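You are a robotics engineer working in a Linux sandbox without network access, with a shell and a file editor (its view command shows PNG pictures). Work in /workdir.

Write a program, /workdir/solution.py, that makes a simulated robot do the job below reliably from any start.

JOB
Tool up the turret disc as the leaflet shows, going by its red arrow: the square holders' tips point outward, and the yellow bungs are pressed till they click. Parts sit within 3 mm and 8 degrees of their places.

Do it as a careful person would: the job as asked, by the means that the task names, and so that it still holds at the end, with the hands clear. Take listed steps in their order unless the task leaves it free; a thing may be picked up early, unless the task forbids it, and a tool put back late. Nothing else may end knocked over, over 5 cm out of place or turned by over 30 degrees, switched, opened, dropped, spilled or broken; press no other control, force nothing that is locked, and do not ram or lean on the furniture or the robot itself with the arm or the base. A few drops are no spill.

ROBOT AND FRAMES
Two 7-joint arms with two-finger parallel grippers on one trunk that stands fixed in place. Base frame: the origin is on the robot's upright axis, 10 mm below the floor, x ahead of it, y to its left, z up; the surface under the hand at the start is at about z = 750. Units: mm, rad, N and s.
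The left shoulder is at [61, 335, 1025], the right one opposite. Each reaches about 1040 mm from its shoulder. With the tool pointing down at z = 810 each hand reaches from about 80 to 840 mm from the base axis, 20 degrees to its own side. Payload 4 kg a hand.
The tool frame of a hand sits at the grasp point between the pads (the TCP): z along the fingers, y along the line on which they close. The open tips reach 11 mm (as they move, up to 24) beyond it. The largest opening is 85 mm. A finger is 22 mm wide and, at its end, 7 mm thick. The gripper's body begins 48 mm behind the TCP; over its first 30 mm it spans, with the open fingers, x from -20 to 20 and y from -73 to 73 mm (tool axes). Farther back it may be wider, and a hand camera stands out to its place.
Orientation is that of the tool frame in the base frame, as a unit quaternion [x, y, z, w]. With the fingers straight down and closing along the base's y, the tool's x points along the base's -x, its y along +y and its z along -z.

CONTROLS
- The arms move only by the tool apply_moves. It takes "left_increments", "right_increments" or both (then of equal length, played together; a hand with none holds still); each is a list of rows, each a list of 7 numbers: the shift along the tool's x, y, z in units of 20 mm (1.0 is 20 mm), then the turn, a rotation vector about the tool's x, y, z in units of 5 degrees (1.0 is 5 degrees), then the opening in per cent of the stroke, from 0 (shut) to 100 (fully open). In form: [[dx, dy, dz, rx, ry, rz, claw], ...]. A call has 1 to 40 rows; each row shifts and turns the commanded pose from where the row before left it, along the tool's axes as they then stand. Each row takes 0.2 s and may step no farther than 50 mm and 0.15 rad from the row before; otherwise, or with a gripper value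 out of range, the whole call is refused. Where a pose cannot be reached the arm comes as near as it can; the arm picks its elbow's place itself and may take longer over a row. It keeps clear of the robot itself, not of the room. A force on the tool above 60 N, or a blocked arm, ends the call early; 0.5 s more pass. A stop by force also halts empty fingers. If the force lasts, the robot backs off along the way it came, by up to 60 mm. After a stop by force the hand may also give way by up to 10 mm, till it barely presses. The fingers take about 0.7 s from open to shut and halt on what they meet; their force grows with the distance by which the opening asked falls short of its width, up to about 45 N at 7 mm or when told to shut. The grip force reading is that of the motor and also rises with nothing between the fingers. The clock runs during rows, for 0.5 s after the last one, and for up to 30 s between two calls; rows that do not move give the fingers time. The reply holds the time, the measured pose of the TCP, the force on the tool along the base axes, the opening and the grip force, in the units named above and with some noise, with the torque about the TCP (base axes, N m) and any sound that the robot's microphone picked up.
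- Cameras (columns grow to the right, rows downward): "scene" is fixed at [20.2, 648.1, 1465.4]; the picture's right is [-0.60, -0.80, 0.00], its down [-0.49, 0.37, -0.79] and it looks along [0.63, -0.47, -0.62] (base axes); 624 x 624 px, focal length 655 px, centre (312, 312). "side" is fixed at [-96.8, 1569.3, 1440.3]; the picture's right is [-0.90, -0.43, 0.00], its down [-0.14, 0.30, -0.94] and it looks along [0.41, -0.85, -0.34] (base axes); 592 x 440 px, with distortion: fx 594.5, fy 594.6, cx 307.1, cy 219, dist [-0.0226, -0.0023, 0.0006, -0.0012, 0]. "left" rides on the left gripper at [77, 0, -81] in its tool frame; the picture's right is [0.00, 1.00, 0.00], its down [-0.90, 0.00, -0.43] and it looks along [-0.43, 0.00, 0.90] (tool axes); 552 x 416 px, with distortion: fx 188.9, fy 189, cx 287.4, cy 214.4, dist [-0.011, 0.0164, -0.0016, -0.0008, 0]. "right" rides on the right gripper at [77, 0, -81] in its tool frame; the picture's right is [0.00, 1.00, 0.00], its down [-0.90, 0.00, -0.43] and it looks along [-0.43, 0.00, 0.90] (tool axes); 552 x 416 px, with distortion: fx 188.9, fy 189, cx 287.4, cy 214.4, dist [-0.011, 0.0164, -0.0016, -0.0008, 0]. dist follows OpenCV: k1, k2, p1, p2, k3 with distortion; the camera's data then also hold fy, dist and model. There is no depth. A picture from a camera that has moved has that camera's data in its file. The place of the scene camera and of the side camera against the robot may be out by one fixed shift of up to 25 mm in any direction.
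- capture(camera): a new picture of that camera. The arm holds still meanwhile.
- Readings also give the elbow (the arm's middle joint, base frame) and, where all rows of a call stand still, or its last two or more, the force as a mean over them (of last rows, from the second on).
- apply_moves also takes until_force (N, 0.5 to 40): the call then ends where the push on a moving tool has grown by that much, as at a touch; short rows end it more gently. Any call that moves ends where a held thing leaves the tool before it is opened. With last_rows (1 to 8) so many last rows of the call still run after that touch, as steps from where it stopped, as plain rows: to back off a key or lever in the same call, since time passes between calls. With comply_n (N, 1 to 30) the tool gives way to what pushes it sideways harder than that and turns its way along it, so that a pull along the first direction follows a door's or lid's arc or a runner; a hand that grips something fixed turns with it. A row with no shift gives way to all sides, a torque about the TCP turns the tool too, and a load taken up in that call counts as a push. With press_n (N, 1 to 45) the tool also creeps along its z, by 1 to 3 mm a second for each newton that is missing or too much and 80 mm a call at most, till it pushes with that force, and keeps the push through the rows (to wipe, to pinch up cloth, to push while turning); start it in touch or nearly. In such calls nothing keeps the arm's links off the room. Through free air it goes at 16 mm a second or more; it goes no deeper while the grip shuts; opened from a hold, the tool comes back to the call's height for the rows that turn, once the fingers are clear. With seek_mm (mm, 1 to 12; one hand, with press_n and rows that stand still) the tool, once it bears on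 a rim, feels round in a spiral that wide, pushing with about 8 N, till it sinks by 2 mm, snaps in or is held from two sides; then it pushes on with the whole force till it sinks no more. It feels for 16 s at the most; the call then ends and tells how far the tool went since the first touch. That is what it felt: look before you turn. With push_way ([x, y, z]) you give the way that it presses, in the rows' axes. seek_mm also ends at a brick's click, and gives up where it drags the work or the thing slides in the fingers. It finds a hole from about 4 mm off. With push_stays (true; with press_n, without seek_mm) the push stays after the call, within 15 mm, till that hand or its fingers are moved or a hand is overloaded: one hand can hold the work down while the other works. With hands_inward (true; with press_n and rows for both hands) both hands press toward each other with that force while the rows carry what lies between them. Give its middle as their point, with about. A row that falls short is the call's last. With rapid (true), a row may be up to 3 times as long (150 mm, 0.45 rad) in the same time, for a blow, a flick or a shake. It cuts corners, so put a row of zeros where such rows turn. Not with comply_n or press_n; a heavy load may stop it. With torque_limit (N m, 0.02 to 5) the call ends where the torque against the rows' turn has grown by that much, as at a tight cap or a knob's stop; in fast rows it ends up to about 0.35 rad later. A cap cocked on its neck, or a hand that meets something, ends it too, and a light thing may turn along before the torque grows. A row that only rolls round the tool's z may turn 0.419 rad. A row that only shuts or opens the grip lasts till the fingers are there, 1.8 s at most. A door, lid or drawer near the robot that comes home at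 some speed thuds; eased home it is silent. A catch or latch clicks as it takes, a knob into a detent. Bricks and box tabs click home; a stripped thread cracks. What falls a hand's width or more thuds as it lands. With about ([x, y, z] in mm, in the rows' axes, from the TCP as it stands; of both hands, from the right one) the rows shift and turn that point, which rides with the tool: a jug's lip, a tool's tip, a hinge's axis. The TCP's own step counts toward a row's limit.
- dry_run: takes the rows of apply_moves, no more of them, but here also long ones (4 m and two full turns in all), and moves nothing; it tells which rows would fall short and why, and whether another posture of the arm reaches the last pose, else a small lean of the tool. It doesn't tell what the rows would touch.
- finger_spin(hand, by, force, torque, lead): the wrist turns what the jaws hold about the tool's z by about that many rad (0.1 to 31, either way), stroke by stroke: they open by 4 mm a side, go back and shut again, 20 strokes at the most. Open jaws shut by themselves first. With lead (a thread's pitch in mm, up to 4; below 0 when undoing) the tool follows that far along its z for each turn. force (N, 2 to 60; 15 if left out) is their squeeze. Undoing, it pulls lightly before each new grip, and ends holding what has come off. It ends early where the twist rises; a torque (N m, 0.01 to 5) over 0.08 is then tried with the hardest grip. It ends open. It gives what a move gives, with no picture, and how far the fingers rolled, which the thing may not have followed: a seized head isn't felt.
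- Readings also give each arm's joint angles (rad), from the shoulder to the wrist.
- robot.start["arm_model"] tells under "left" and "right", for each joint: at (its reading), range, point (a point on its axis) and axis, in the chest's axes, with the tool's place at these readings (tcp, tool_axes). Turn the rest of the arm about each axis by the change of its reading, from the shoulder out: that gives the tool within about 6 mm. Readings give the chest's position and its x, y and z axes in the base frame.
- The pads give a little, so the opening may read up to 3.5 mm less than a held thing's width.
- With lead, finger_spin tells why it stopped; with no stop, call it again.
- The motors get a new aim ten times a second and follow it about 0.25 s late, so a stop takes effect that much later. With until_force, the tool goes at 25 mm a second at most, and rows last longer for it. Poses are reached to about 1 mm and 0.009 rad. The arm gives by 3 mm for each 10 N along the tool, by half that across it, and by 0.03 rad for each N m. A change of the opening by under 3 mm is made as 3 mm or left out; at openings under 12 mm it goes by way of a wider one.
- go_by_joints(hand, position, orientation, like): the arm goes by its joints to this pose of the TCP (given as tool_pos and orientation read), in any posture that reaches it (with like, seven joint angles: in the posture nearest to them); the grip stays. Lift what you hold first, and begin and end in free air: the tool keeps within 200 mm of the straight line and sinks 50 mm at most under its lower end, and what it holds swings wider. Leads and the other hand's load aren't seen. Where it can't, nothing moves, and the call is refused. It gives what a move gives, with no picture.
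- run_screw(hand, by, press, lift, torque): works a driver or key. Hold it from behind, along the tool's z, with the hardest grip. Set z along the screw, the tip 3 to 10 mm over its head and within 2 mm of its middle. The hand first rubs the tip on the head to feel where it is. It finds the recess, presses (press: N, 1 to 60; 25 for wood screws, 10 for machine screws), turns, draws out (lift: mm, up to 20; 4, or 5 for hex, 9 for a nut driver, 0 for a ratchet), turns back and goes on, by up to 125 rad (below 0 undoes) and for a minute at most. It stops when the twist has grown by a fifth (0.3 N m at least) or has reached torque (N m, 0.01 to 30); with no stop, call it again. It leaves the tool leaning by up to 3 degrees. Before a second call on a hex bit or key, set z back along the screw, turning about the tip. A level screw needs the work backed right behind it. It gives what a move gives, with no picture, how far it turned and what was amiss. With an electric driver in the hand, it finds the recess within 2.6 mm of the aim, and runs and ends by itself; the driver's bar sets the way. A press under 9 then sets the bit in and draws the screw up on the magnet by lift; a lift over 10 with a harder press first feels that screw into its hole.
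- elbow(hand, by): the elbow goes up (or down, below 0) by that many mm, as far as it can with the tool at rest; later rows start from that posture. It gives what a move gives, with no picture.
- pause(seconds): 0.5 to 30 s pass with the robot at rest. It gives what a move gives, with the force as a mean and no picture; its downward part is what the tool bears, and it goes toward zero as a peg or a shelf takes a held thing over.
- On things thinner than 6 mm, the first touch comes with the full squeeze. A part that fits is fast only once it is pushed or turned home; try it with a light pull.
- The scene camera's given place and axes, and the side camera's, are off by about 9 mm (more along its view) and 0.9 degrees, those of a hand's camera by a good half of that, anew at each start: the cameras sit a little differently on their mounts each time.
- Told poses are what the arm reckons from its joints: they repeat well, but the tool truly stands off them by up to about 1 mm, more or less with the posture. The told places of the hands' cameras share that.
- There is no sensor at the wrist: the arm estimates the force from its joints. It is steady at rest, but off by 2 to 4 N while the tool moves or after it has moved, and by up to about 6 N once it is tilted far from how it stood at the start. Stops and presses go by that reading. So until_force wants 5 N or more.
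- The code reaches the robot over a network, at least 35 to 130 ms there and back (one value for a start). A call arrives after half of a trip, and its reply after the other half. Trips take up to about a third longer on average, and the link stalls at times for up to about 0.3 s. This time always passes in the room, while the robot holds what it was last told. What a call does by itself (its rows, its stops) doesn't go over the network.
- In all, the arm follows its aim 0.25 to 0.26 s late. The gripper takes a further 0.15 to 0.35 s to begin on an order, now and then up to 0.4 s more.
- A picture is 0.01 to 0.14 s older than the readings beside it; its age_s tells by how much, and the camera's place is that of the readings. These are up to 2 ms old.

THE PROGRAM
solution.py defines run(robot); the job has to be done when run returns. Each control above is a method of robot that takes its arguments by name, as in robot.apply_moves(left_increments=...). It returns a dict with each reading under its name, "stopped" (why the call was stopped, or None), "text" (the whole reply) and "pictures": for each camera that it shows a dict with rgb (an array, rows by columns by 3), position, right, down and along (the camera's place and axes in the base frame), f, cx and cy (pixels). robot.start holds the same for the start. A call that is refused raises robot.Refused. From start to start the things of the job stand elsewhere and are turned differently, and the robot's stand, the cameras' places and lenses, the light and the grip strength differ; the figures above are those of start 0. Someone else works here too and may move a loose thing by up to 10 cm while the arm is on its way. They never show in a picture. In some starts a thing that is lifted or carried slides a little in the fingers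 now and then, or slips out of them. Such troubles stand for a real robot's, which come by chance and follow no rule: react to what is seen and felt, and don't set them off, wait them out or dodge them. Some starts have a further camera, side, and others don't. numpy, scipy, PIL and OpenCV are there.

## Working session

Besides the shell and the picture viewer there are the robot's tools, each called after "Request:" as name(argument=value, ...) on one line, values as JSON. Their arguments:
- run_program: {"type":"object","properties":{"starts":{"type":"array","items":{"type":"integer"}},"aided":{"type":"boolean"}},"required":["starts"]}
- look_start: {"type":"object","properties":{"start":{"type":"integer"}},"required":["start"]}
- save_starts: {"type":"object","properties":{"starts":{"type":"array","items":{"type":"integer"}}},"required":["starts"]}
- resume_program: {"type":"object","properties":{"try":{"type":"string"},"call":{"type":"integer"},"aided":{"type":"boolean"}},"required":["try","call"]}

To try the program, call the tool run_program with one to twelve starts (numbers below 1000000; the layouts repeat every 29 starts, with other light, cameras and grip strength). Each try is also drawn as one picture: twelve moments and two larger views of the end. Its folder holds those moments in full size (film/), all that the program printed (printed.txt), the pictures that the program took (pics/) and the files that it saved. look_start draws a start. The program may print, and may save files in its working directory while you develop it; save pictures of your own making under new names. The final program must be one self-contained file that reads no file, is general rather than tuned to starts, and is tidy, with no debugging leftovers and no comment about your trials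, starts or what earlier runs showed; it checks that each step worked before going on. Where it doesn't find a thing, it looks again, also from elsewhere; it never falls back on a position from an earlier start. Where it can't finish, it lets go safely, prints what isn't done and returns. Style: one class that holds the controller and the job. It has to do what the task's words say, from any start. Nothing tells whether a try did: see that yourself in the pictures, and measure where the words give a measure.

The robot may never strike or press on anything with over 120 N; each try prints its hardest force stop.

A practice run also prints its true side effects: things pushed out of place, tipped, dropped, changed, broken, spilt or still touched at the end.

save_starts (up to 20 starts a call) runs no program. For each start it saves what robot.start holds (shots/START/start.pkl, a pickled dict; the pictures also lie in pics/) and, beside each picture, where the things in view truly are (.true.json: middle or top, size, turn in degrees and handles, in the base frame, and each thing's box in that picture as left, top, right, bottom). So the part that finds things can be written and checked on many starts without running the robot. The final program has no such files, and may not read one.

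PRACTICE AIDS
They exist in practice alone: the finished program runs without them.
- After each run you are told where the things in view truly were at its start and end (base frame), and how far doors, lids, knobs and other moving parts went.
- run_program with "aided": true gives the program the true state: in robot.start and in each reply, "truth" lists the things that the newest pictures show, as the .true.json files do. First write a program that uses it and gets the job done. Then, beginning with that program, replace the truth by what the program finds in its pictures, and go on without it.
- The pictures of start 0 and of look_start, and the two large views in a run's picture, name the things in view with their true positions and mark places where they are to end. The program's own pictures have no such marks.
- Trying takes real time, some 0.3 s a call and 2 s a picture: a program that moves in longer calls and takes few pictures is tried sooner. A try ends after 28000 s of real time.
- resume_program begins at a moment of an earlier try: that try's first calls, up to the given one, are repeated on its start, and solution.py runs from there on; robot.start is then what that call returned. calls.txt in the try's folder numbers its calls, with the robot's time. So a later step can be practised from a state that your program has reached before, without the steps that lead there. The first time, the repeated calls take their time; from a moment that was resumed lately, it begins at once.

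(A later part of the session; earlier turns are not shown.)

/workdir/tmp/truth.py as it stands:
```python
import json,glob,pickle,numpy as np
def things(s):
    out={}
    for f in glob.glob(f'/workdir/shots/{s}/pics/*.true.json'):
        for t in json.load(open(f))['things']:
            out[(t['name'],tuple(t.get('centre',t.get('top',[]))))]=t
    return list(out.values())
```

View /workdir/tmp/a.png

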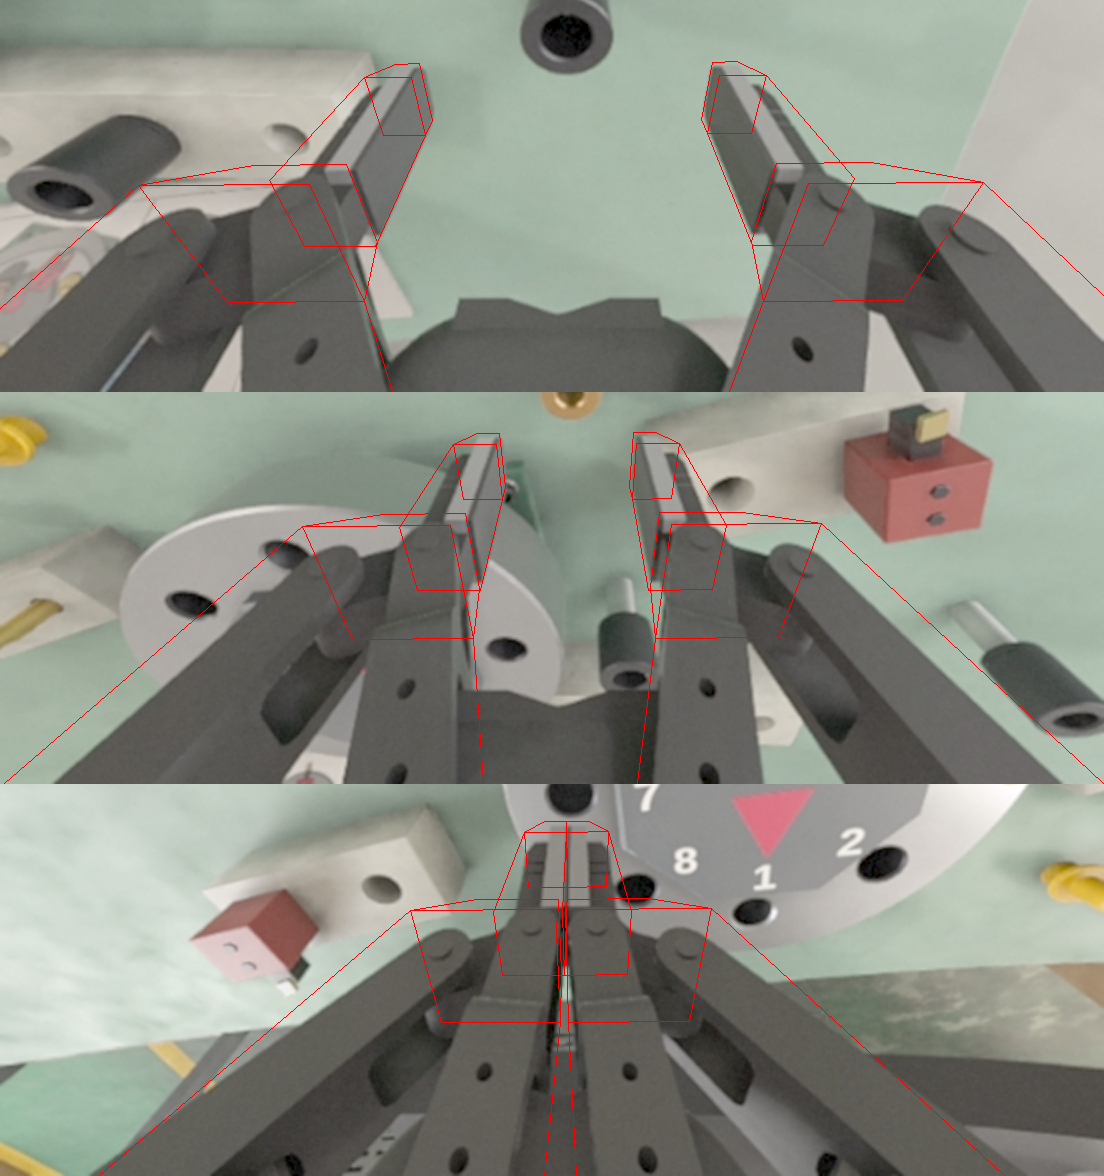

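```bash
mkdir -p /workdir/src; cd /workdir; cat > src/00_head.py <<'E'
"""Tools up the turret disc as its leaflet shows. Lengths are in mm, angles in rad, poses 4 x 4."""

from types import SimpleNamespace as Record

import cv2
import numpy as np
from scipy import ndimage
from scipy.optimize import least_squares
from scipy.spatial.transform import Rotation

UP = np.array([0.0, 0.0, 1.0])
HANDS = ("left", "right")

# The disc, in its own frame: origin in the middle of its top, x along the red arrow.
DISC_HEIGHT, DISC_RADIUS, STATION_RADIUS, HOLE_RADIUS = 66.0, 106.3, 80.0, 10.75
ARROW = np.array([[2.5, 16.0, 5.0], [2.5, -16.0, 5.0], [35.0, 0.0, 5.0]])

STROKE = 85.0
WRIST_REACH = 715.0


def unit(v):
    return v / np.maximum(np.linalg.norm(v, axis=-1, keepdims=True), 1e-9)


def dot(a, b):
    return np.sum(a * b, axis=-1)


def pose(shift=(0, 0, 0), turn=(0, 0, 0)):
    """Poses from shifts and rotation vectors, which may be stacked."""
    shift, turn = np.broadcast_arrays(np.asarray(shift, float), np.asarray(turn, float))
    out = np.zeros(shift.shape[:-1] + (4, 4))
    turns = Rotation.from_rotvec(np.array(turn).reshape(-1, 3)).as_matrix()
    out[..., :3, :3] = turns.reshape(shift.shape + (3,))
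    out[..., :3, 3] = shift
    out[..., 3, 3] = 1
    return out


def inverse(frames):
    return np.linalg.inv(frames)


def carry(frames, points):
    """Points of a frame (or of each of a stack of frames) in the frame's parent."""
    return points @ np.swapaxes(frames[..., :3, :3], -1, -2) + frames[..., None, :3, 3]


def raised(frames, by):
    return pose(np.multiply.outer(by, UP)) @ frames


def turn_of(frame):
    return Rotation.from_matrix(frame[:3, :3]).as_rotvec()


def bearing(angles):
    angles = np.asarray(angles, float)
    return np.stack([np.cos(angles), np.sin(angles), np.zeros_like(angles)], axis=-1)


def circle(count):
    return np.arange(count) * 2 * np.pi / count


def tip_reach(opening):
    """How far the finger tips reach beyond the grasp point."""
    return np.sqrt(57.15 ** 2 - (opening / 2 - 5.4) ** 2) - 33.0


def finger_links(opening):
    """The links of one finger as chains of cross sections (z, inner y, outer y, half width in x)."""
    inner, tip = opening / 2, tip_reach(opening)
    return [[(tip, inner, inner + 7, 11), (tip - 7, inner, inner + 12, 11), (tip - 38, inner, inner + 15, 11)],
            [(tip - 38, inner + 1, inner + 18, 13), (tip - 47, inner + 1, inner + 31, 19),
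             (-78, 5, 60 + 0.15 * opening, 19)]]


class TurretJob:
    """The arms' controller, the eyes and the job."""

    def __init__(self, robot):
        self.robot = robot
        self.state = dict(robot.start)
        self.aim = {hand: self.tool(hand) for hand in HANDS}
        self.opening = {hand: STROKE for hand in HANDS}
        self.mount = {hand: np.eye(4) for hand in HANDS}
        self.arm = {hand: self.measure_arm(hand) for hand in HANDS}
        self.disc = None
E
cat > src/10_arm.py <<'E'

    # ------------------------------------------------------------------ arms

    def measure_arm(self, hand):
        model = self.robot.start["arm_model"][hand]
        joints = np.array(model["point"]) @ np.array(self.state["chest axes"]) + self.state["chest position"]
        return Record(shoulder=np.append(joints[0, :2], joints[1, 2]),
                      upper=np.linalg.norm(joints[3] - joints[1]), fore=np.linalg.norm(joints[5] - joints[3]),
                      hand=np.linalg.norm(np.array(model["tcp"]) - model["point"][5]))

    def tool(self, hand):
        turn = Rotation.from_quat(self.state[hand + "_orientation"]).as_rotvec()
        return pose(self.state[hand + "_tool_pos"], turn)

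    def width(self, hand):
        return self.state[hand + "_gripper_width"]

    def posture(self, hand, tools):
        """How the arm stands at these tool poses with its elbow up."""
        arm, fingers = self.arm[hand], tools[..., :3, 2]
        wrist = tools[..., :3, 3] - arm.hand * fingers
        reach = np.linalg.norm(wrist - arm.shoulder, axis=-1)
        line = unit(wrist - arm.shoulder)
        level = unit(np.cross(UP, line))
        along = (arm.upper ** 2 - arm.fore ** 2 + reach ** 2) / (2 * reach)
        out = np.sqrt(np.maximum(arm.upper ** 2 - along ** 2, 0))
        elbow = arm.shoulder + along[..., None] * line + out[..., None] * np.cross(line, level)
        forearm = unit(wrist - elbow)
        hinge = unit(np.cross(fingers, forearm))
        closing = tools[..., :3, 1]
        return Record(reach=reach, elbow=elbow, wrist=wrist, hinge=hinge,
                      bend=np.arccos(np.clip(dot(forearm, fingers), -1, 1)),
                      roll=np.arccos(np.clip(-dot(hinge, level), -1, 1)),
                      twist=np.arctan2(dot(np.cross(hinge, closing), fingers), dot(hinge, closing)))

    def reachable(self, hand, tools):
        now = self.posture(hand, tools)
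        return ((now.reach < WRIST_REACH) & (now.reach > 280) & (now.bend > 0.25) & (now.bend < 1.92)
                & (now.roll < 1.65) & (np.abs(now.twist) < 2.65))

    def hold(self, hand, position, fingers, twist, reach=WRIST_REACH - 3):
        """The tool pose with this twist of the last joint, leaning outward as far as the reach asks."""
        arm, fingers = self.arm[hand], unit(np.asarray(fingers, float))
        line = position - arm.shoulder
        far = np.linalg.norm(line)
        least = min((far ** 2 + arm.hand ** 2 - reach ** 2) / (2 * far * arm.hand), 0.97)
        if fingers @ line / far < least:
            across = unit(fingers - line * (fingers @ line) / far ** 2)
            fingers = least * line / far + np.sqrt(1 - least ** 2) * across
        tool = pose(position)
        tool[:3, 2] = fingers
        hinge = self.posture(hand, tool).hinge
        tool[:3, 1] = np.cos(twist) * hinge + np.sin(twist) * np.cross(fingers, hinge)
        tool[:3, 0] = np.cross(tool[:3, 1], fingers)
        return tool

    def note(self, reply):
        self.state.update(reply)
        return reply

    def drive(self, hand, tools, opening=None, rest=2, **options):
        """Plays one row for each pose, then rows at rest. Returns the last reply."""
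        if opening is not None:
            self.opening[hand] = float(np.clip(opening, 0, STROKE))
        if options:
            self.aim[hand] = self.tool(hand)
        claw = 100 * self.opening[hand] / STROKE
        tools = list(tools)
        tools += [tools[-1] if tools else self.aim[hand]] * rest
        while tools:
            batch, tools, rows = tools[:40], tools[40:], []
            for tool in batch:
                step = inverse(self.aim[hand]) @ tool
                row = [*step[:3, 3] / 20, *np.degrees(turn_of(step)) / 5, claw]
                rows.append([round(float(value), 6) for value in row])
                self.aim[hand] = tool
            reply = self.note(self.robot.apply_moves(**{hand + "_increments": rows}, **options))
            miss = inverse(self.aim[hand]) @ self.tool(hand)
            astray = np.linalg.norm(miss[:3, 3]) > 1.7 or np.linalg.norm(turn_of(miss)) > 0.014
            if reply["stopped"] or options or "now the measured one" in reply["text"] or (astray and not tools):
                self.aim[hand] = self.tool(hand)
            if reply["stopped"]:
                break
        return reply

    def line(self, start, goal, step):
        """Poses on the straight way from start to goal."""
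        shift, turn = goal[:3, 3] - start[:3, 3], turn_of(inverse(start) @ goal)
        count = int(max(np.linalg.norm(shift) / step, np.linalg.norm(turn) / 0.1)) + 1
        shares = np.arange(1, count + 1)[:, None] / count
        return list(pose(shares * shift) @ start @ pose(turn=shares * turn))

    def slide(self, hand, goal, step=15.0, **options):
        return self.drive(hand, self.line(self.aim[hand], goal, step), **options)

    def route(self, hand, goal, height, step):
        """Poses up to the height, across with the turn of the hand, and down to the goal."""
        start = self.aim[hand]
        ends = np.array([start, goal])
        twists, fingers = self.posture(hand, ends).twist, ends[:, :3, 2]
        over = ends[:, :3, 3].copy()
        over[:, 2] = np.maximum(over[:, 2], height)
        corners = [(start[:3, 3], 0.0), (over[0], 0.0), (over[1], 1.0), (goal[:3, 3], 1.0)]
        tools = [start]
        for (here, turned), (there, to_turn) in zip(corners, corners[1:]):
            swing = (to_turn - turned) * np.hypot(twists[1] - twists[0], np.linalg.norm(fingers[1] - fingers[0]))
            count = int(np.ceil(max(np.linalg.norm(there - here) / step, swing / 0.09)))
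            for done in np.arange(1, count + 1) / max(count, 1):
                share = turned + (to_turn - turned) * done
                tool = self.hold(hand, here + (there - here) * done, fingers[0] + (fingers[1] - fingers[0]) * share,
                                 twists[0] + (twists[1] - twists[0]) * share, WRIST_REACH + 6)
                tools += self.line(tools[-1], tool, 48.0)
        return tools[1:] + self.line(tools[-1], goal, step)

    def raise_elbow(self, hand):
        sag = self.posture(hand, self.tool(hand)).elbow - self.state[hand + "_elbow"]
        if np.linalg.norm(sag) > 75 and sag[2] > 8:
            self.note(self.robot.elbow(hand=hand, by=float(sag[2] + 20)))
E
cat > src/20_pictures.py <<'E'

    # -------------------------------------------------------------- pictures

    def view_of(self, camera, picture):
        """A picture freed of distortion, with the camera's pose and a mask of what the fingers leave open."""
        height, width = picture["rgb"].shape[:2]
        lens = np.array([[picture["f"], 0, picture["cx"]], [0, picture.get("fy", picture["f"]), picture["cy"]],
                         [0, 0, 1]], float)
        xs, ys = cv2.initUndistortRectifyMap(lens, np.array(picture.get("dist", np.zeros(5)), float), None, lens,
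                                             (width, height), cv2.CV_32FC1)
        told = pose(picture["position"])
        told[:3, :3] = Rotation.from_matrix(np.array([picture[k] for k in ("right", "down", "along")]).T).as_matrix()
        view = Record(camera=camera, lens=lens, told=told, eye=told @ self.mount.get(camera, np.eye(4)),
                      rgb=cv2.remap(np.float32(picture["rgb"]), xs, ys, cv2.INTER_CUBIC).clip(0, 255),
                      open=np.uint8((xs > 1) & (ys > 1) & (xs < width - 2) & (ys < height - 2)))
        if camera in HANDS:
            view.tool = self.tool(camera)
            links = finger_links(self.width(camera))
            pieces = [pair for link in links for pair in zip(link, link[1:])] + [[(-52, 0, 32, 20), (-78, 0, 42, 30)]]
            for piece in pieces:
                for side in (1, -1):
                    corners = [(x, side * y, z) for z, inner, outer, half in piece
                               for y in (inner - 0.7, outer) for x in (half, -half)]
                    pixels = self.project(view, carry(view.tool, np.array(corners)))
                    cv2.fillConvexPoly(view.open, cv2.convexHull(np.int32(pixels.round())), 0)
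        return view

    def look(self, camera):
        return self.view_of(camera, self.robot.capture(camera=camera)["pictures"][camera])

    @staticmethod
    def project(view, points, eye=None):
        eye = view.eye if eye is None else eye
        seen = (points - eye[:3, 3]) @ (view.lens @ eye[:3, :3].T).T
        return np.where(seen[..., 2:] > 5, seen[..., :2] / np.maximum(seen[..., 2:], 5), -1e4)

    @staticmethod
    def sample(image, pixels):
        """The image's values at these pixels, blended; zero outside it."""
        flat = np.float32(pixels).reshape(-1, 2)
        padded = np.zeros((len(flat) // 1024 + 1, 1024, 2), np.float32)
        padded.reshape(-1, 2)[:len(flat)] = flat
        values = cv2.remap(image, padded, None, cv2.INTER_LINEAR)
        return values.reshape((-1,) + image.shape[2:])[:len(flat)].reshape(pixels.shape[:-1] + image.shape[2:])

    @staticmethod
    def on_plane(view, pixels, height):
        rays = np.append(pixels, np.ones(np.shape(pixels)[:-1] + (1,)), axis=-1) @ inverse(view.lens).T
        rays = rays @ view.eye[:3, :3].T
        return view.eye[:3, 3] + rays * (height - view.eye[2, 3]) / np.minimum(rays[..., 2:], -1e-3)

    def trace(self, view, points, normals, span, rate):
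        """Seeks edges across a model's outline. rate turns the colours along each normal into edge strength.

        Returns which points found an edge, and the edges' pixels and normals."""
        pixels = self.project(view, points)
        along = unit(self.project(view, points + 0.1 * np.cross(normals[0], normals[1])) - pixels)
        across = along[:, ::-1] * [1, -1]
        across *= np.sign(dot(across, self.project(view, points + 0.1 * normals[0]) - pixels))[:, None]
        steps = np.arange(-span - 2, span + 2.01, 0.5)
        lines = pixels[:, None] + steps[:, None] * across[:, None]
        strength = rate(lines)[:, 3:-3]
        clear = self.sample(view.open, lines)[:, 3:-3] > 0
        clear = ndimage.minimum_filter1d(clear, 5, axis=1)
        steps = steps[3:-3]
        best = np.argmax((strength * clear * np.exp(-0.5 * (steps / (span + 0.5)) ** 2))[:, 1:-1], axis=1) + 1
        before, peak, after = (strength[np.arange(len(best)), best + k] for k in (-1, 0, 1))
        found = (peak > 1) & (peak >= before) & (peak >= after) & clear[np.arange(len(best)), best]
        found &= clear[:, len(steps) // 2]
        offset = steps[best] + 0.25 * (after - before) / np.maximum(2 * peak - before - after, 1e-6)
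        return found, (pixels + offset[:, None] * across)[found], across[found]
E
cat > src/30_disc.py <<'E'

    # -------------------------------------------------------------- the disc

    @property
    def bench(self):
        return self.disc[2, 3] - DISC_HEIGHT

    def spot_disc(self, view, heights):
        """The best guess at the disc in one picture: a red arrow inside a ring of eight dark holes."""
        red = (view.rgb[..., 0] > 1.6 * view.rgb[..., 1:].max(axis=2) + 8) & (view.open > 0)
        count, _, stats, middles = cv2.connectedComponentsWithStats(np.uint8(red))
        light = np.log(cv2.GaussianBlur(view.rgb.mean(axis=2), (0, 0), 1) + 8)
        ring = STATION_RADIUS * bearing(circle(16))
        best = (0.0, None)
        for blob in range(1, count):
            if stats[blob, cv2.CC_STAT_AREA] < 15:
                continue
            spots = np.array([self.on_plane(view, middles[blob], height + ARROW[0, 2]) for height in heights])
            discs = pose(spots[:, None], np.outer(circle(120), UP)).reshape(-1, 4, 4) @ pose(-ARROW.mean(axis=0))
            pixels = self.project(view, carry(discs, ring))
            shade, seen = self.sample(light, pixels), self.sample(view.open, pixels) > 0
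            between = np.minimum(shade[:, 1::2], np.roll(shade[:, 1::2], 1, axis=1))
            seen = seen[:, ::2] & seen[:, 1::2] & np.roll(seen[:, 1::2], 1, axis=1)
            scores = (np.clip(between - shade[:, ::2], -0.3, 1.0) * seen).mean(axis=1)
            if scores.max() > best[0]:
                best = (scores.max(), discs[scores.argmax()])
        return best

    def disc_edges(self, view, disc, span, stations):
        """The edges of the open holes, of the rim and of the arrow that a picture shows."""
        rim, around = bearing(circle(64)), bearing(circle(20))
        centres = STATION_RADIUS * bearing(circle(8))[[number - 1 for number in stations]]
        sides = np.roll(ARROW, -1, axis=0) - ARROW
        shares = np.linspace(0.15, 0.85, 10)[:, None, None]
        outlines = [((centres[:, None] + HOLE_RADIUS * around).reshape(-1, 3), np.tile(around, (len(centres), 1)),
                     [0.05, 0.05, 0.05]),
                    (DISC_RADIUS * rim, rim, [-0.2, 0.4, -0.2]),
                    ((ARROW + shares * sides).reshape(-1, 3), np.tile(unit(np.cross(sides, UP)), (10, 1)),
                     [-0.1, 0.1, 0.0])]
        edges = []
        for points, normals, tint in outlines:
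            def rate(lines, tint=tint):
                return ndimage.gaussian_filter1d(self.sample(view.rgb, lines) @ tint, 1.2, axis=1, order=1) * 2
            found, pixels, across = self.trace(view, carry(disc, points), (normals @ disc[:3, :3].T, UP), span, rate)
            edges.append((points[found], pixels, across))
        return [np.concatenate(column) for column in zip(*edges)]

    def fit_disc(self, views, disc, free, spans, stations=range(1, 9)):
        """Fits the disc, and the mount of the camera that took the views, to the pictures' edges.

        free holds the likely errors of the disc (x, y, z, turn) and of the mount (shift, turn).
        Returns the disc, the mount, the number of edges and their middle miss in pixels."""
        mount = inverse(views[0].told) @ views[0].eye
        free, change = np.maximum(free, 1e-6), np.zeros(10)

        def changed(change):
            step = change * free
            return pose(step[:3]) @ disc @ pose(turn=step[3] * UP), mount @ pose(step[4:7], step[7:])

        def misses(change):
            placed, mounted = changed(change)
            return np.concatenate([dot(self.project(view, carry(placed, points), view.told @ mounted) - pixels, across)
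                                   for view, (points, pixels, across) in zip(views, edges)] + [change * 0.3])

        for span in spans:
            placed, mounted = changed(change)
            edges = [self.disc_edges(Record(**{**vars(view), "eye": view.told @ mounted}), placed, span, stations)
                     for view in views]
            fit = least_squares(misses, change, loss="soft_l1", f_scale=0.15 * span, max_nfev=12)
            change = fit.x
        left = np.abs(fit.fun[:-10])
        return *changed(change), len(left), np.median(left) if len(left) else np.inf
E
cat > tmp/dev.py <<'E'
import glob,sys,pickle,types,numpy as np,cv2,time
sys.path.insert(0,'/workdir/tmp')
np.set_printoptions(precision=2,suppress=True,linewidth=180)
def source(): return ''.join(open(f).read() for f in sorted(glob.glob('/workdir/src/*.py')))
def load():
    open('/workdir/tmp/built.py','w').write(source())
    import built; return built
def job_for(M,s):
    st=pickle.load(open(f'/workdir/shots/{s}/start.pkl','rb'))
    return M.TurretJob(types.SimpleNamespace(start=st,Refused=ValueError)),st
E
cat > tmp/t1.py <<'E'
from dev import *
from truth import things
M=load(); rel={}
for s in range(40):
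    j,st=job_for(M,s); T=things(s); tb=min(t['foot_top_z'][0] for t in T)
    r={c:j.spot_disc(j.view_of(c,p),np.arange(785,830,8)) for c,p in st['pictures'].items()}
    D=max(r.values(),key=lambda v:v[0])[1]; yaw=np.arctan2(D[1,0],D[0,0])
    print(s,tb,D[:3,3].round(),round(np.degrees(yaw)%360-180),round(np.degrees(np.arctan2(D[1,3],D[0,3]))),[round(np.linalg.norm(D[:2,3]-j.arm[h].shoulder[:2])) for h in M.HANDS],{c:(round(float(v[0]),2),None if v[1] is None else round(np.linalg.norm(v[1][:2,3]-D[:2,3]))) for c,v in r.items()})
    for t in T: rel.setdefault(t['name'],[]).append(np.r_[M.carry(M.inverse(D),np.array([t['centre']]))[0,:2],min(np.linalg.norm(t['centre'][:2]-j.arm[h].shoulder[:2]) for h in M.HANDS)])
for k,v in rel.items(): v=np.array(v); print(k,v.min(0).round(),v.max(0).round(),np.linalg.norm(v[:,:2],axis=1).min().round())
E
cd tmp; time python3 t1.py
```

```text
0 750.0 [636. 163. 785.] 6 14 [599, 758] {'scene': (1.0, 0), 'right': (0.62, 30), 'left': (1.0, 6), 'side': (0.5, 49)}
1 732.0 [ 558. -380.  785.] -36 -34 [867, 501] {'scene': (1.0, 0), 'right': (0.75, 58), 'left': (0.5, 41), 'side': (0.88, 46)}
2 744.0 [ 517. -421.  817.] -33 -39 [879, 466] {'scene': (1.0, 0), 'right': (1.0, 21), 'left': (1.0, 59), 'side': (0.87, 19)}
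3 734.0 [632.  75. 785.] 6 7 [627, 701] {'scene': (1.0, 0), 'right': (0.16, 170), 'left': (0.62, 14), 'side': (0.85, 11)}
4 743.0 [688. -72. 785.] -9 -6 [746, 679] {'scene': (1.0, 0), 'right': (0.11, 305), 'left': (0.03, 310), 'side': (0.72, 22)}
5 738.0 [625. -53. 793.] 0 -5 [683, 629] {'scene': (1.0, 0), 'right': (1.0, 25), 'left': (1.0, 25), 'side': (0.95, 21)}
6 743.0 [623. 279. 785.] 30 24 [566, 830] {'scene': (1.0, 0), 'right': (0.5, 10), 'left': (1.0, 30), 'side': (0.19, 278)}
7 741.0 [ 529. -469.  785.] -42 -42 [926, 489] {'scene': (1.0, 0), 'right': (1.0, 36), 'left': (0.62, 34), 'side': (0.88, 53)}
8 734.0 [651. -84. 785.] -15 -7 [721, 640] {'scene': (1.0, 0), 'right': (0.07, 212), 'left': (0.02, 354), 'side': (0.92, 8)}
9 745.0 [ 590. -312.  793.] -30 -28 [832, 530] {'scene': (1.0, 0), 'right': (1.0, 30), 'left': (1.0, 54), 'side': (0.98, 32)}
10 748.0 [632. -29. 785.] 0 -3 [676, 647] {'scene': (1.0, 0), 'right': (0.62, 45), 'left': (0.88, 24), 'side': (0.71, 28)}
11 739.0 [476. 529. 785.] 45 48 [461, 954] {'scene': (1.0, 0), 'right': (0.75, 21), 'left': (1.0, 22), 'side': (0.43, 33)}
12 747.0 [656. -23. 785.] 6 -2 [693, 670] {'scene': (1.0, 0), 'right': (0.5, 24), 'left': (0.75, 26), 'side': (0.34, 235)}
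13 736.0 [ 679. -261.  785.] -12 -21 [855, 623] {'scene': (1.0, 0), 'right': (0.75, 53), 'left': (0.62, 36), 'side': (0.51, 82)}
14 734.0 [596. 162. 785.] 12 15 [562, 728] {'scene': (1.0, 0), 'right': (0.75, 20), 'left': (0.75, 19), 'side': (0.89, 27)}
15 738.0 [ 440. -592.  785.] -60 -53 [997, 461] {'scene': (1.0, 0), 'right': (0.11, 305), 'left': (0.0, None), 'side': (0.79, 26)}
16 740.0 [664.  27. 785.] -12 2 [676, 702] {'scene': (1.0, 0), 'right': (0.13, 694), 'left': (1.0, 26), 'side': (0.8, 5)}
17 743.0 [679.  84. 785.] 3 7 [667, 745] {'scene': (1.0, 0), 'right': (0.36, 11), 'left': (0.62, 24), 'side': (0.79, 47)}
18 740.0 [712. -24. 785.] -15 -2 [742, 720] {'scene': (1.0, 0), 'right': (0.5, 43), 'left': (0.08, 328), 'side': (0.84, 48)}
19 735.0 [640.  42. 785.] 0 4 [647, 689] {'scene': (0.27, 344), 'right': (0.86, 0), 'left': (0.75, 27), 'side': (0.85, 23)}
20 745.0 [686.  30. 785.] -3 2 [694, 722] {'scene': (1.0, 0), 'right': (0.5, 39), 'left': (1.0, 20), 'side': (0.68, 39)}
21 735.0 [708. -62. 785.] 0 -5 [757, 701] {'scene': (1.0, 0), 'right': (0.75, 20), 'left': (0.94, 21), 'side': (0.77, 60)}
22 731.0 [592. 298. 785.] 9 27 [533, 823] {'scene': (1.0, 0), 'right': (0.5, 16), 'left': (0.75, 36), 'side': (0.64, 47)}
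23 739.0 [622. 207. 785.] 9 18 [575, 778] {'scene': (0.83, 52), 'right': (1.0, 0), 'left': (0.75, 19), 'side': (0.9, 27)}
24 741.0 [684.  65. 785.] 3 5 [678, 738] {'scene': (1.0, 0), 'right': (0.62, 31), 'left': (1.0, 15), 'side': (0.57, 37)}
25 741.0 [637. 142. 785.] 6 13 [607, 746] {'scene': (1.0, 0), 'right': (1.0, 13), 'left': (0.75, 35), 'side': (0.55, 26)}
26 734.0 [ 638. -358.  793.] -36 -29 [898, 578] {'scene': (1.0, 0), 'right': (1.0, 50), 'left': (1.0, 69), 'side': (0.71, 47)}
27 743.0 [703. -53. 785.] 0 -4 [749, 701] {'scene': (1.0, 0), 'right': (0.0, None), 'left': (0.5, 49), 'side': (0.46, 53)}
28 744.0 [708.  20. 785.] 9 2 [719, 736] {'scene': (1.0, 0), 'right': (0.38, 15), 'left': (0.5, 19), 'side': (0.92, 14)}
29 750.0 [595. 151. 785.] 6 14 [564, 720] {'scene': (1.0, 0), 'right': (1.0, 45), 'left': (1.0, 26), 'side': (0.8, 16)}
30 732.0 [ 596. -337.  785.] -36 -29 [855, 536] {'scene': (1.0, 0), 'right': (0.13, 268), 'left': (0.5, 9), 'side': (0.94, 4)}
31 744.0 [ 545. -443.  785.] -36 -39 [913, 498] {'scene': (1.0, 0), 'right': (0.88, 22), 'left': (0.62, 32), 'side': (0.7, 28)}
32 734.0 [643.  62. 785.] 6 5 [642, 702] {'scene': (1.0, 0), 'right': (0.58, 35), 'left': (0.75, 13), 'side': (0.75, 8)}
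33 743.0 [669. -68. 785.] -9 -6 [727, 663] {'scene': (1.0, 0), 'right': (0.58, 44), 'left': (0.08, 317), 'side': (0.02, 298)}
34 738.0 [640. -51. 785.] 0 -5 [694, 643] {'scene': (1.0, 0), 'right': (1.0, 19), 'left': (0.75, 6), 'side': (0.7, 15)}
35 743.0 [616. 248. 785.] 30 22 [562, 802] {'scene': (1.0, 0), 'right': (0.5, 26), 'left': (0.75, 12), 'side': (0.49, 27)}
36 741.0 [ 519. -448.  785.] -42 -41 [904, 474] {'scene': (1.0, 0), 'right': (1.0, 21), 'left': (0.21, 200), 'side': (0.2, 286)}
37 734.0 [673. -49. 785.] -12 -4 [720, 674] {'scene': (1.0, 0), 'right': (0.71, 32), 'left': (0.33, 57), 'side': (0.66, 32)}
38 745.0 [ 583. -316.  785.] -33 -28 [831, 523] {'scene': (1.0, 0), 'right': (0.75, 23), 'left': (1.0, 42), 'side': (0.69, 52)}
39 748.0 [635.  -4. 785.] 0 0 [665, 661] {'scene': (1.0, 0), 'right': (0.33, 12), 'left': (0.75, 1), 'side': (1.0, 22)}
roughing holder [  15. -419.  303.] [ 222. -122.  692.] 166.0
finishing holder [  26. -305.  305.] [242. -43. 636.] 128.0
round holder [-221. -450.  409.] [181.  25. 896.] 115.0
reducing sleeve [-295. -145.  310.] [225. 464. 820.] 99.0
coated drill [-153.   77.  444.] [ 36. 299. 863.] 161.0
countersink [-178. -128.  315.] [192. 495. 827.] 127.0
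reamer [-149.  172.  470.] [ 59. 407. 865.] 196.0
station bung [-52.  13. 249.] [227. 458. 716.] 134.0
drill block [-125.  132.  458.] [ 35. 352. 761.] 182.0
short nylon block [  49. -289.  349.] [ 186. -155.  641.] 181.0
long nylon block [-122. -308.  455.] [ -13. -192.  757.] 227.0
turret leaflet [-322.  -16.  727.] [-280.   51.  753.] 280.0
real	0m7.348s
user	0m6.600s
sys	0m0.816s
```

```bash
cd /workdir; df -h . | tail -1; python3 - <<'E'
p='src/30_disc.py'; s=open(p).read()
s=s.replace("""        ring = STATION_RADIUS * bearing(circle(16))
""","""        ring = STATION_RADIUS * bearing(circle(16))[:, None] + 7 * bearing(circle(5))
""")
s=s.replace("""            pixels = self.project(view, carry(discs, ring))
            shade, seen = self.sample(light, pixels), self.sample(view.open, pixels) > 0
            between = np.minimum(shade[:, 1::2], np.roll(shade[:, 1::2], 1, axis=1))
            seen = seen[:, ::2] & seen[:, 1::2] & np.roll(seen[:, 1::2], 1, axis=1)
            scores = (np.clip(between - shade[:, ::2], -0.3, 1.0) * seen).mean(axis=1)
""","""            pixels = self.project(view, carry(discs, ring.reshape(-1, 3))).reshape(-1, 16, 5, 2)
            shade, seen = self.sample(light, pixels).mean(axis=2), self.sample(view.open, pixels).all(axis=2)
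            between = np.minimum(shade[:, 1::2], np.roll(shade[:, 1::2], 1, axis=1))
            seen = seen[:, ::2] & seen[:, 1::2] & np.roll(seen[:, 1::2], 1, axis=1)
            scores = (np.tanh(between - shade[:, ::2]) * seen).mean(axis=1)
""")
s+='''
    def outward(self, hand, point):
        return unit((point - self.arm[hand].shoulder) * [1, 1, 0])

    def vantage(self, hand, target, distance, lean=(0.0, 0.0), twist=0.0):
        """A tool pose whose camera sees the target clear of the fingers. lean is outward and to the left."""
        out = self.outward(hand, target)
        fingers = lean[0] * out + lean[1] * np.cross(UP, out) - UP
        seen_at = np.array([77 - 0.21 * distance, 0, 0.98 * distance - 81])
        tool = pose(target + distance * UP / 2)
        for _ in range(8):
            tool = self.hold(hand, tool[:3, 3], fingers, twist)
            tool[:3, 3] += 0.7 * (target - carry(tool, seen_at[None])[0])
        return self.hold(hand, tool[:3, 3], fingers, twist)

    def find_disc(self):
        """Takes the disc from the first pictures, or from where a hand's camera is led along the bench."""
        heights = np.arange(785.0, 835.0, 6.0)
        guesses = [self.spot_disc(self.view_of(camera, picture), heights)
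                   for camera, picture in self.robot.start["pictures"].items()]
        places = [disc[:3, 3] for score, disc in sorted(guesses, key=lambda guess: -guess[0]) if score > 0.3]
        places += [620 * bearing(angle) + heights.mean() * UP for angle in (0, -0.45, -0.9, 0.45, 0.9)]
        for place in places:
            hand = min(HANDS, key=lambda hand: np.linalg.norm(place - self.arm[hand].shoulder))
            self.travel(hand, self.vantage(hand, place, 310.0, (0.25, 0)), opening=0)
            view = self.look(hand)
            score, disc = self.spot_disc(view, heights)
            if score > 0.45:
                self.disc = self.fit_disc([view], disc, [20, 20, 20, 0.1] + [0] * 6, (6, 4, 2))[0]
                return hand
        raise RuntimeError("the turret disc was not found")

    def calibrate(self, hand):
        """Finds how the hand's camera sits on its mount, from views of the disc on all sides."""
        views = []
        for lean, twist in (((0.0, 0.0), -2.0), ((0.0, 0.4), -1.0), ((0.55, 0.0), 0.0), ((-0.25, 0.0), 0.0),
                            ((0.0, -0.4), 1.0), ((0.0, 0.0), 2.0)):
            goal = self.vantage(hand, self.disc[:3, 3], 190.0, lean, twist)
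            if self.reachable(hand, goal):
                self.travel(hand, goal, opening=0)
                views.append(self.look(hand))
        if len(views) < 4:
            return False
        errors = [10, 10, 10, 0.05] + [4] * 3 + [0.01] * 3
        disc, mount, count, miss = self.fit_disc(views, self.disc, errors, (8, 6, 4, 3, 2, 2))
        print("cal", hand, len(views), disc[:3, 3].round(2), turn_of(disc)[2].round(4), mount[:3, 3].round(2), turn_of(mount).round(4), count, miss)
        if count < 400 or miss > 0.8:
            return False
        self.mount[hand], self.discs[hand] = mount, disc
        return True
'''
open(p,'w').write(s)
E
cat > tmp/logwrap.py <<'E'


class Logged:
    def __init__(self, robot):
        self.inner, self.Refused, self.start, self.log = robot, robot.Refused, robot.start, []
        self.log.append(("start", {}, self.pack(robot.start)))
    def pack(self, reply):
        out = dict(reply)
        out["pictures"] = {c: {k: v for k, v in p.items() if k != "rgb"} for c, p in reply.get("pictures", {}).items()}
        return out
    def __getattr__(self, name):
        def call(**kw):
            try:
                reply = getattr(self.inner, name)(**kw)
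            except self.Refused as e:
                self.log.append((name, kw, ("refused", str(e)))); raise
            self.log.append((name, kw, self.pack(reply)))
            return reply
        return call
    def save(self):
        import pickle
        pickle.dump(self.log, open("log.pkl", "wb"))
E
cat > tmp/collect.py <<'E'

    def travel(self, hand, goal, opening=None):
        other = HANDS[hand == "left"]
        if other not in self.parked:
            side = 1 if other == "left" else -1
            spot = self.arm[other].shoulder + 260 * bearing(0.6 * side) + 45 * UP
            self.drive(other, self.route(other, self.hold(other, spot, -UP, 0.0), 0, 45))
            self.raise_elbow(other)
        self.parked = {other}
        r = self.drive(hand, self.route(hand, goal, 0, 45), opening=opening)
        miss = inverse(goal) @ self.tool(hand)
        print(hand, r["t"], goal[:3, 3].round(), "tilt", round(np.degrees(np.arccos(-goal[2, 2]))), "miss", np.linalg.norm(miss[:3, 3]).round(1), np.linalg.norm(turn_of(miss)).round(3), "sag", (self.posture(hand, goal).elbow - r[hand + "_elbow"]).round(), r[hand + "_joint angles"], r["stopped"], [k for k in r if "leant" in k or "short" in k])
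        self.raise_elbow(hand)

    def work(self):
        self.parked, self.discs = set(), {}
        first = self.find_disc()
        for hand in (first, HANDS[first == "left"]):
            if np.linalg.norm((self.disc[:3, 3] - self.arm[hand].shoulder)[:2]) < 930 and self.calibrate(hand):
                self.disc = self.discs[first]
        stops = [(x, y, z) for y in (-400, -200, 0, 200, 400) for x, z in ((130, 130), (-80, 170))]
        spots = carry(self.disc, np.array(stops, float))
        plan = []
        for spot in spots:
            hand = min(self.discs, key=lambda h: np.linalg.norm(spot - self.arm[h].shoulder))
            plan.append((hand, spot))
        for hand, spot in sorted(plan, key=lambda p: p[0] != hand):
            goal = self.hold(hand, spot, -0.35 * self.disc[:3, 0] - UP, 0.0)
            if self.reachable(hand, goal) and goal[2, 2] < -0.5:
                self.travel(hand, goal)
                self.look(hand)
            else:
                print("skip", hand, spot)


def run(robot):
    robot = Logged(robot)
    try:
        TurretJob(robot).work()
    finally:
        robot.save()
E
cat src/*.py tmp/collect.py tmp/logwrap.py > solution.py; cd tmp; python3 t1.py | head -8
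```

```text
/dev/vda        252G  1.7G   80G   3% /
0 750.0 [614. 181. 809.] 9 16 [574, 754] {'scene': (0.89, 0), 'right': (0.54, 5), 'left': (0.76, 13), 'side': (0.33, 49)}
1 732.0 [ 560. -365.  801.] -33 -33 [856, 501] {'scene': (0.91, 0), 'right': (0.58, 35), 'left': (0.36, 30), 'side': (0.51, 32)}
2 744.0 [ 517. -445.  801.] -33 -41 [900, 472] {'scene': (0.68, 24), 'right': (0.84, 0), 'left': (0.74, 7), 'side': (0.6, 3)}
3 734.0 [632.  75. 785.] 9 7 [627, 701] {'scene': (0.86, 0), 'right': (0.08, 153), 'left': (0.48, 10), 'side': (0.53, 9)}
4 743.0 [ 673. -102.  809.] -9 -9 [750, 654] {'scene': (0.84, 0), 'right': (0.05, 325), 'left': (0.0, None), 'side': (0.52, 11)}
5 738.0 [642. -57. 793.] 0 -5 [699, 643] {'scene': (0.8, 25), 'right': (0.72, 37), 'left': (0.86, 0), 'side': (0.66, 24)}
6 743.0 [615. 254. 809.] 30 22 [561, 806] {'scene': (0.83, 0), 'right': (0.34, 20), 'left': (0.82, 3), 'side': (0.12, 283)}
7 741.0 [ 529. -468.  785.] -39 -41 [926, 489] {'scene': (0.87, 0), 'right': (0.75, 36), 'left': (0.47, 40), 'side': (0.62, 37)}
```

Request:
run_program(starts=[0,7])

```text
start 0: the program ran to its end; ended at 126 s after 50 calls; force stops 0; side effects: none; picture: runs/007_start0/film.png
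truly, at the start (base frame, mm): roughing holder middle [499.0, 425.0, 787.0], turned -164.0 degrees; finishing holder middle [416.0, 370.0, 779.0], turned 176.0 degrees; round holder middle [671.0, 566.0, 780.0], turned 60.0 degrees; reducing sleeve middle [477.0, 284.0, 767.0], turned 85.0 degrees; coated drill middle [619.0, -25.0, 805.0], turned -68.0 degrees; round holder middle [747.0, 349.0, 788.0], turned -91.0 degrees; reducing sleeve middle [643.0, -275.0, 767.0], turned -24.0 degrees; countersink middle [556.0, -126.0, 787.0], turned -69.0 degrees; round holder middle [649.0, 316.0, 780.0], turned 20.0 degrees; reducing sleeve middle [849.0, -109.0, 767.0], turned -147.0 degrees; reamer middle [659.0, -127.0, 810.0], turned -68.0 degrees; station bung middle [515.0, -14.0, 763.0], turned -77.0 degrees; station bung middle [512.0, -71.0, 763.0], turned -71.0 degrees; station bung middle [540.0, -241.0, 763.0], turned -155.0 degrees; drill block middle [639.0, -76.0, 765.0], turned -68.0 degrees; short nylon block middle [520.0, 395.0, 769.0], turned -74.0 degrees
truly, at the end (base frame, mm): roughing holder middle [499.0, 425.0, 787.0], turned -164.0 degrees; finishing holder middle [416.0, 370.0, 779.0], turned 176.0 degrees; round holder middle [671.0, 566.0, 780.0], turned 60.0 degrees; reducing sleeve middle [477.0, 284.0, 767.0], turned 85.0 degrees; coated drill middle [619.0, -25.0, 805.0], turned -68.0 degrees; round holder middle [747.0, 349.0, 788.0], turned -91.0 degrees; reducing sleeve middle [643.0, -275.0, 767.0], turned -24.0 degrees; countersink middle [556.0, -126.0, 787.0], turned -69.0 degrees; round holder middle [649.0, 316.0, 780.0], turned 20.0 degrees; reducing sleeve middle [849.0, -109.0, 767.0], turned -147.0 degrees; reamer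 middle [659.0, -127.0, 810.0], turned -68.0 degrees; station bung middle [515.0, -14.0, 763.0], turned -77.0 degrees; station bung middle [512.0, -71.0, 763.0], turned -71.0 degrees; station bung middle [540.0, -241.0, 763.0], turned -155.0 degrees; turret leaflet middle [935.0, 202.0, 883.0], turned -83.0 degrees; long nylon block middle [747.0, 349.0, 769.0], turned -91.0 degrees
 0. -36.   3.] [-0.136, 0.778, -0.201, 1.232, -0.241, 1.25, 0.909] None []
left 47.6 [643. 203. 924.] tilt 0 miss 0.6 0.003 sag [-15. -54.   8.] [0.049, 0.812, -0.363, 1.073, 0.271, 1.302, 1.836] None []
cal left 5 [619.24 171.1  815.33] -3.0063 [ 3.41 -3.34  1.35] [-0.0132 -0.006   0.0089] 805 0.21961420330127993
right 70.0 [636. 141. 921.] tilt 11 miss 2.3 0.003 sag [-31.  34.   8.] [0.579, 1.098, -0.494, 0.518, 0.463, 1.377, 1.868] None []
right 76.0 [629. 100. 901.] tilt 22 miss 1.1 0.005 sag [-25.  37.  14.] [0.386, 1.168, -0.506, 0.476, 0.091, 1.473, 0.871] None []
right 80.0 [557. 116. 890.] tilt 29 miss 0.9 0.002 sag [-14.  16.   1.] [0.67, 0.693, -0.096, 1.522, 0.152, 0.429, -0.12] None []
right 82.4 [586. 141. 917.] tilt 4 miss 1.0 0.005 sag [-14.  13.   3.] [0.696, 1.077, -0.148, 0.494, 0.133, 1.501, -0.031] None []
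right 86.1 [550. 189. 901.] tilt 22 miss 1.7 0.008 sag [ 4. -4.  1.] [1.005, 1.122, 0.145, 0.506, 0.253, 1.471, -0.951] None []
right 92.1 [592. 191. 921.] tilt 11 miss 1.2 0.004 sag [ 2. -4.  2.] [0.803, 1.072, 0.131, 0.499, -0.119, 1.375, -1.96] None []
cal right 6 [619.24 171.12 815.12] -3.0072 [1.45 0.79 9.97] [-0.0058  0.0014  0.0067] 1045 0.3446796888356128
right 98.2 [517. -45. 945.] tilt 19 miss 1.7 0.007 sag [-22.  27.   1.] [0.494, 0.459, -0.225, 1.677, 0.408, 0.759, -0.133] None []
right 100.5 [725. -16. 985.] tilt 19 miss 1.7 0.009 sag [-13.  19.   3.] [0.433, 0.895, -0.175, 0.716, 0.281, 1.232, -0.052] None []
right 103.3 [ 544. -243.  945.] tilt 19 miss 1.4 0.005 sag [-5. 25.  1.] [0.038, 0.34, -0.199, 1.869, 0.164, 0.609, -0.124] None []
right 105.6 [ 752. -214.  985.] tilt 19 miss 1.4 0.008 sag [-4. 27.  1.] [0.094, 0.766, -0.164, 0.981, 0.147, 1.068, -0.072] None []
left 112.2 [436. 550. 945.] tilt 19 miss 0.4 0.001 sag [-6. 10. -0.] [-0.468, 0.234, 0.215, 2.018, -0.372, 0.634, 0.091] None []
left 114.5 [645. 578. 985.] tilt 19 miss 0.3 0.005 sag [-7. 14.  1.] [-0.358, 0.6, 0.171, 1.281, -0.253, 0.963, 0.089] None []
left 117.6 [463. 352. 945.] tilt 19 miss 0.4 0.002 sag [-1. -3. -0.] [0.028, 0.15, 0.066, 2.126, 0.045, 0.536, 0.03] None []
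left 120.0 [672. 380. 985.] tilt 19 miss 0.4 0.007 sag [-0.  5. -1.] [-0.019, 0.539, 0.082, 1.384, -0.026, 0.883, 0.037] None []
left 123.7 [490. 154. 945.] tilt 19 miss 0.6 0.005 sag [-5. -8. -1.] [0.489, 0.311, -0.047, 1.904, 0.358, 0.689, -0.03] None []
left 126.2 [699. 182. 985.] tilt 19 miss 0.6 0.003 sag [-2. -5. -0.] [0.295, 0.658, 0.005, 1.173, 0.161, 1.009, 0.002] None []

start 7: the program ran to its end; ended at 123 s after 49 calls; force stops 0; side effects: none; picture: runs/007_start7/film.png
truly, at the start (base frame, mm): roughing holder middle [598.0, -285.0, 770.0], turned 142.0 degrees; finishing holder middle [516.0, -173.0, 778.0], turned 122.0 degrees; round holder middle [928.0, -223.0, 771.0], turned 81.0 degrees; reducing sleeve middle [335.0, -791.0, 758.0], turned -3.0 degrees; coated drill middle [493.0, -678.0, 795.0], turned -150.0 degrees; round holder middle [795.0, -321.0, 771.0], turned -170.0 degrees; reducing sleeve middle [236.0, -594.0, 758.0], turned 168.0 degrees; countersink middle [127.0, -638.0, 778.0], turned 65.0 degrees; round holder middle [666.0, -348.0, 779.0], turned -131.0 degrees; reducing sleeve middle [628.0, -554.0, 758.0], turned -22.0 degrees; reamer middle [398.0, -732.0, 801.0], turned -150.0 degrees; station bung middle [361.0, -546.0, 754.0], turned -104.0 degrees; station bung middle [306.0, -608.0, 754.0], turned -30.0 degrees; station bung middle [306.0, -503.0, 754.0], turned -133.0 degrees; short nylon block middle [552.0, -165.0, 760.0], turned -148.0 degrees; drill block middle [446.0, -705.0, 756.0], turned -150.0 degrees
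truly, at the end (base frame, mm): roughing holder middle [598.0, -285.0, 770.0], turned 142.0 degrees; finishing holder middle [516.0, -173.0, 778.0], turned 122.0 degrees; round holder middle [928.0, -223.0, 771.0], turned 81.0 degrees; reducing sleeve middle [335.0, -791.0, 758.0], turned -3.0 degrees; coated drill middle [493.0, -678.0, 795.0], turned -150.0 degrees; round holder middle [795.0, -321.0, 771.0], turned -170.0 degrees; reducing sleeve middle [236.0, -594.0, 758.0], turned 168.0 degrees; countersink middle [127.0, -638.0, 778.0], turned 65.0 degrees; round holder middle [666.0, -348.0, 779.0], turned -131.0 degrees; reducing sleeve middle [628.0, -554.0, 758.0], turned -22.0 degrees; reamer middle [398.0, -732.0, 801.0], turned -150.0 degrees; station bung middle [361.0, -546.0, 754.0], turned -104.0 degrees; station bung middle [306.0, -608.0, 754.0], turned -30.0 degrees; station bung middle [306.0, -503.0, 754.0], turned -133.0 degrees; drill block middle [446.0, -705.0, 756.0], turned -150.0 degrees
] tilt 22 miss 0.7 0.003 sag [  4. -74.   9.] [0.443, 0.581, 0.524, 1.752, 0.11, 0.974, -0.707] None []
right 47.1 [ 524. -426.  904.] tilt 0 miss 0.4 0.007 sag [-20. -79.  12.] [0.183, 0.572, 0.599, 1.648, -0.36, 1.031, -1.682] None []
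cal right 5 [ 498.24 -454.8   806.47] 2.444 [-2.06  1.75 -7.77] [-0.0132  0.0032  0.0052] 781 0.2579167613057088
left 60.5 [ 449. -433.  905.] tilt 31 miss 3.8 0.006 sag [-6. -1.  4.] [1.096, 1.161, 0.023, 0.489, -0.033, 0.956, -1.984] None []
left 66.6 [ 420. -417.  876.] tilt 32 miss 0.6 0.005 sag [ 2.  0. -1.] [1.274, 1.19, 0.08, 0.515, 0.346, 1.044, -0.979] None []
left 70.3 [ 458. -382.  881.] tilt 29 miss 0.3 0.006 sag [-36. -18.   5.] [0.967, 1.063, -0.286, 0.794, 0.342, 0.812, -0.164] None []
left 71.9 [ 461. -388.  888.] tilt 24 miss 0.3 0.008 sag [-22. -12.   3.] [1.011, 1.157, -0.241, 0.511, 0.26, 1.068, -0.084] None []
left 75.6 [ 507. -368.  876.] tilt 32 miss 0.6 0.007 sag [-40. -32.  13.] [0.754, 1.232, -0.56, 0.508, 0.176, 1.028, 0.819] None []
left 81.7 [ 506. -402.  905.] tilt 31 miss 1.6 0.009 sag [-39. -21.  10.] [0.927, 1.183, -0.494, 0.503, 0.55, 0.97, 1.834] None []
cal left 6 [ 497.48 -454.25  806.16] 2.4423 [5.37 1.52 2.67] [-0.0094  0.0126  0.0091] 1041 0.21213431207116593
right 99.3 [656. -65. 936.] tilt 19 miss 1.4 0.001 sag [-13.  18.   1.] [0.517, 0.836, -0.12, 1.0, 0.438, 1.243, -0.051] None []
right 101.6 [ 816. -200.  976.] tilt 24 miss 0.5 0.002 sag [-3. 11.  0.] [0.267, 1.019, -0.065, 0.508, 0.353, 1.321, -0.017] None []
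right 104.4 [ 527. -218.  936.] tilt 19 miss 0.4 0.004 sag [-8. 18.  0.] [0.346, 0.422, -0.113, 1.766, 0.473, 0.867, -0.052] None []
right 107.1 [ 688. -353.  976.] tilt 19 miss 0.8 0.002 sag [-0. 11.  0.] [0.054, 0.641, -0.042, 1.237, 0.305, 1.038, -0.021] None []
right 109.8 [ 399. -371.  936.] tilt 19 miss 0.9 0.004 sag [-2.  7.  0.] [0.038, 0.082, -0.056, 2.25, 0.435, 0.614, -0.016] None []
right 112.7 [ 560. -506.  976.] tilt 19 miss 1.0 0.004 sag [ 0. -2.  0.] [-0.208, 0.38, 0.073, 1.679, 0.157, 0.778, 0.04] None []
skip right [ 270.13966695 -524.57421408  936.46851157]
right 116.0 [ 431. -659.  976.] tilt 19 miss 0.6 0.004 sag [ -8. -10.   0.] [-0.588, 0.291, 0.19, 1.815, -0.117, 0.702, 0.093] None []
right 120.0 [ 142. -678.  936.] tilt 19 miss 1.0 0.003 sag [-18.  -2.   0.] [-1.098, 0.119, 0.52, 2.215, -0.532, 0.677, 0.12] None []
right 122.9 [ 303. -813.  976.] tilt 19 miss 0.7 0.005 sag [-32. -13.   2.] [-0.956, 0.414, 0.344, 1.646, -0.415, 0.85, 0.166] None []
```

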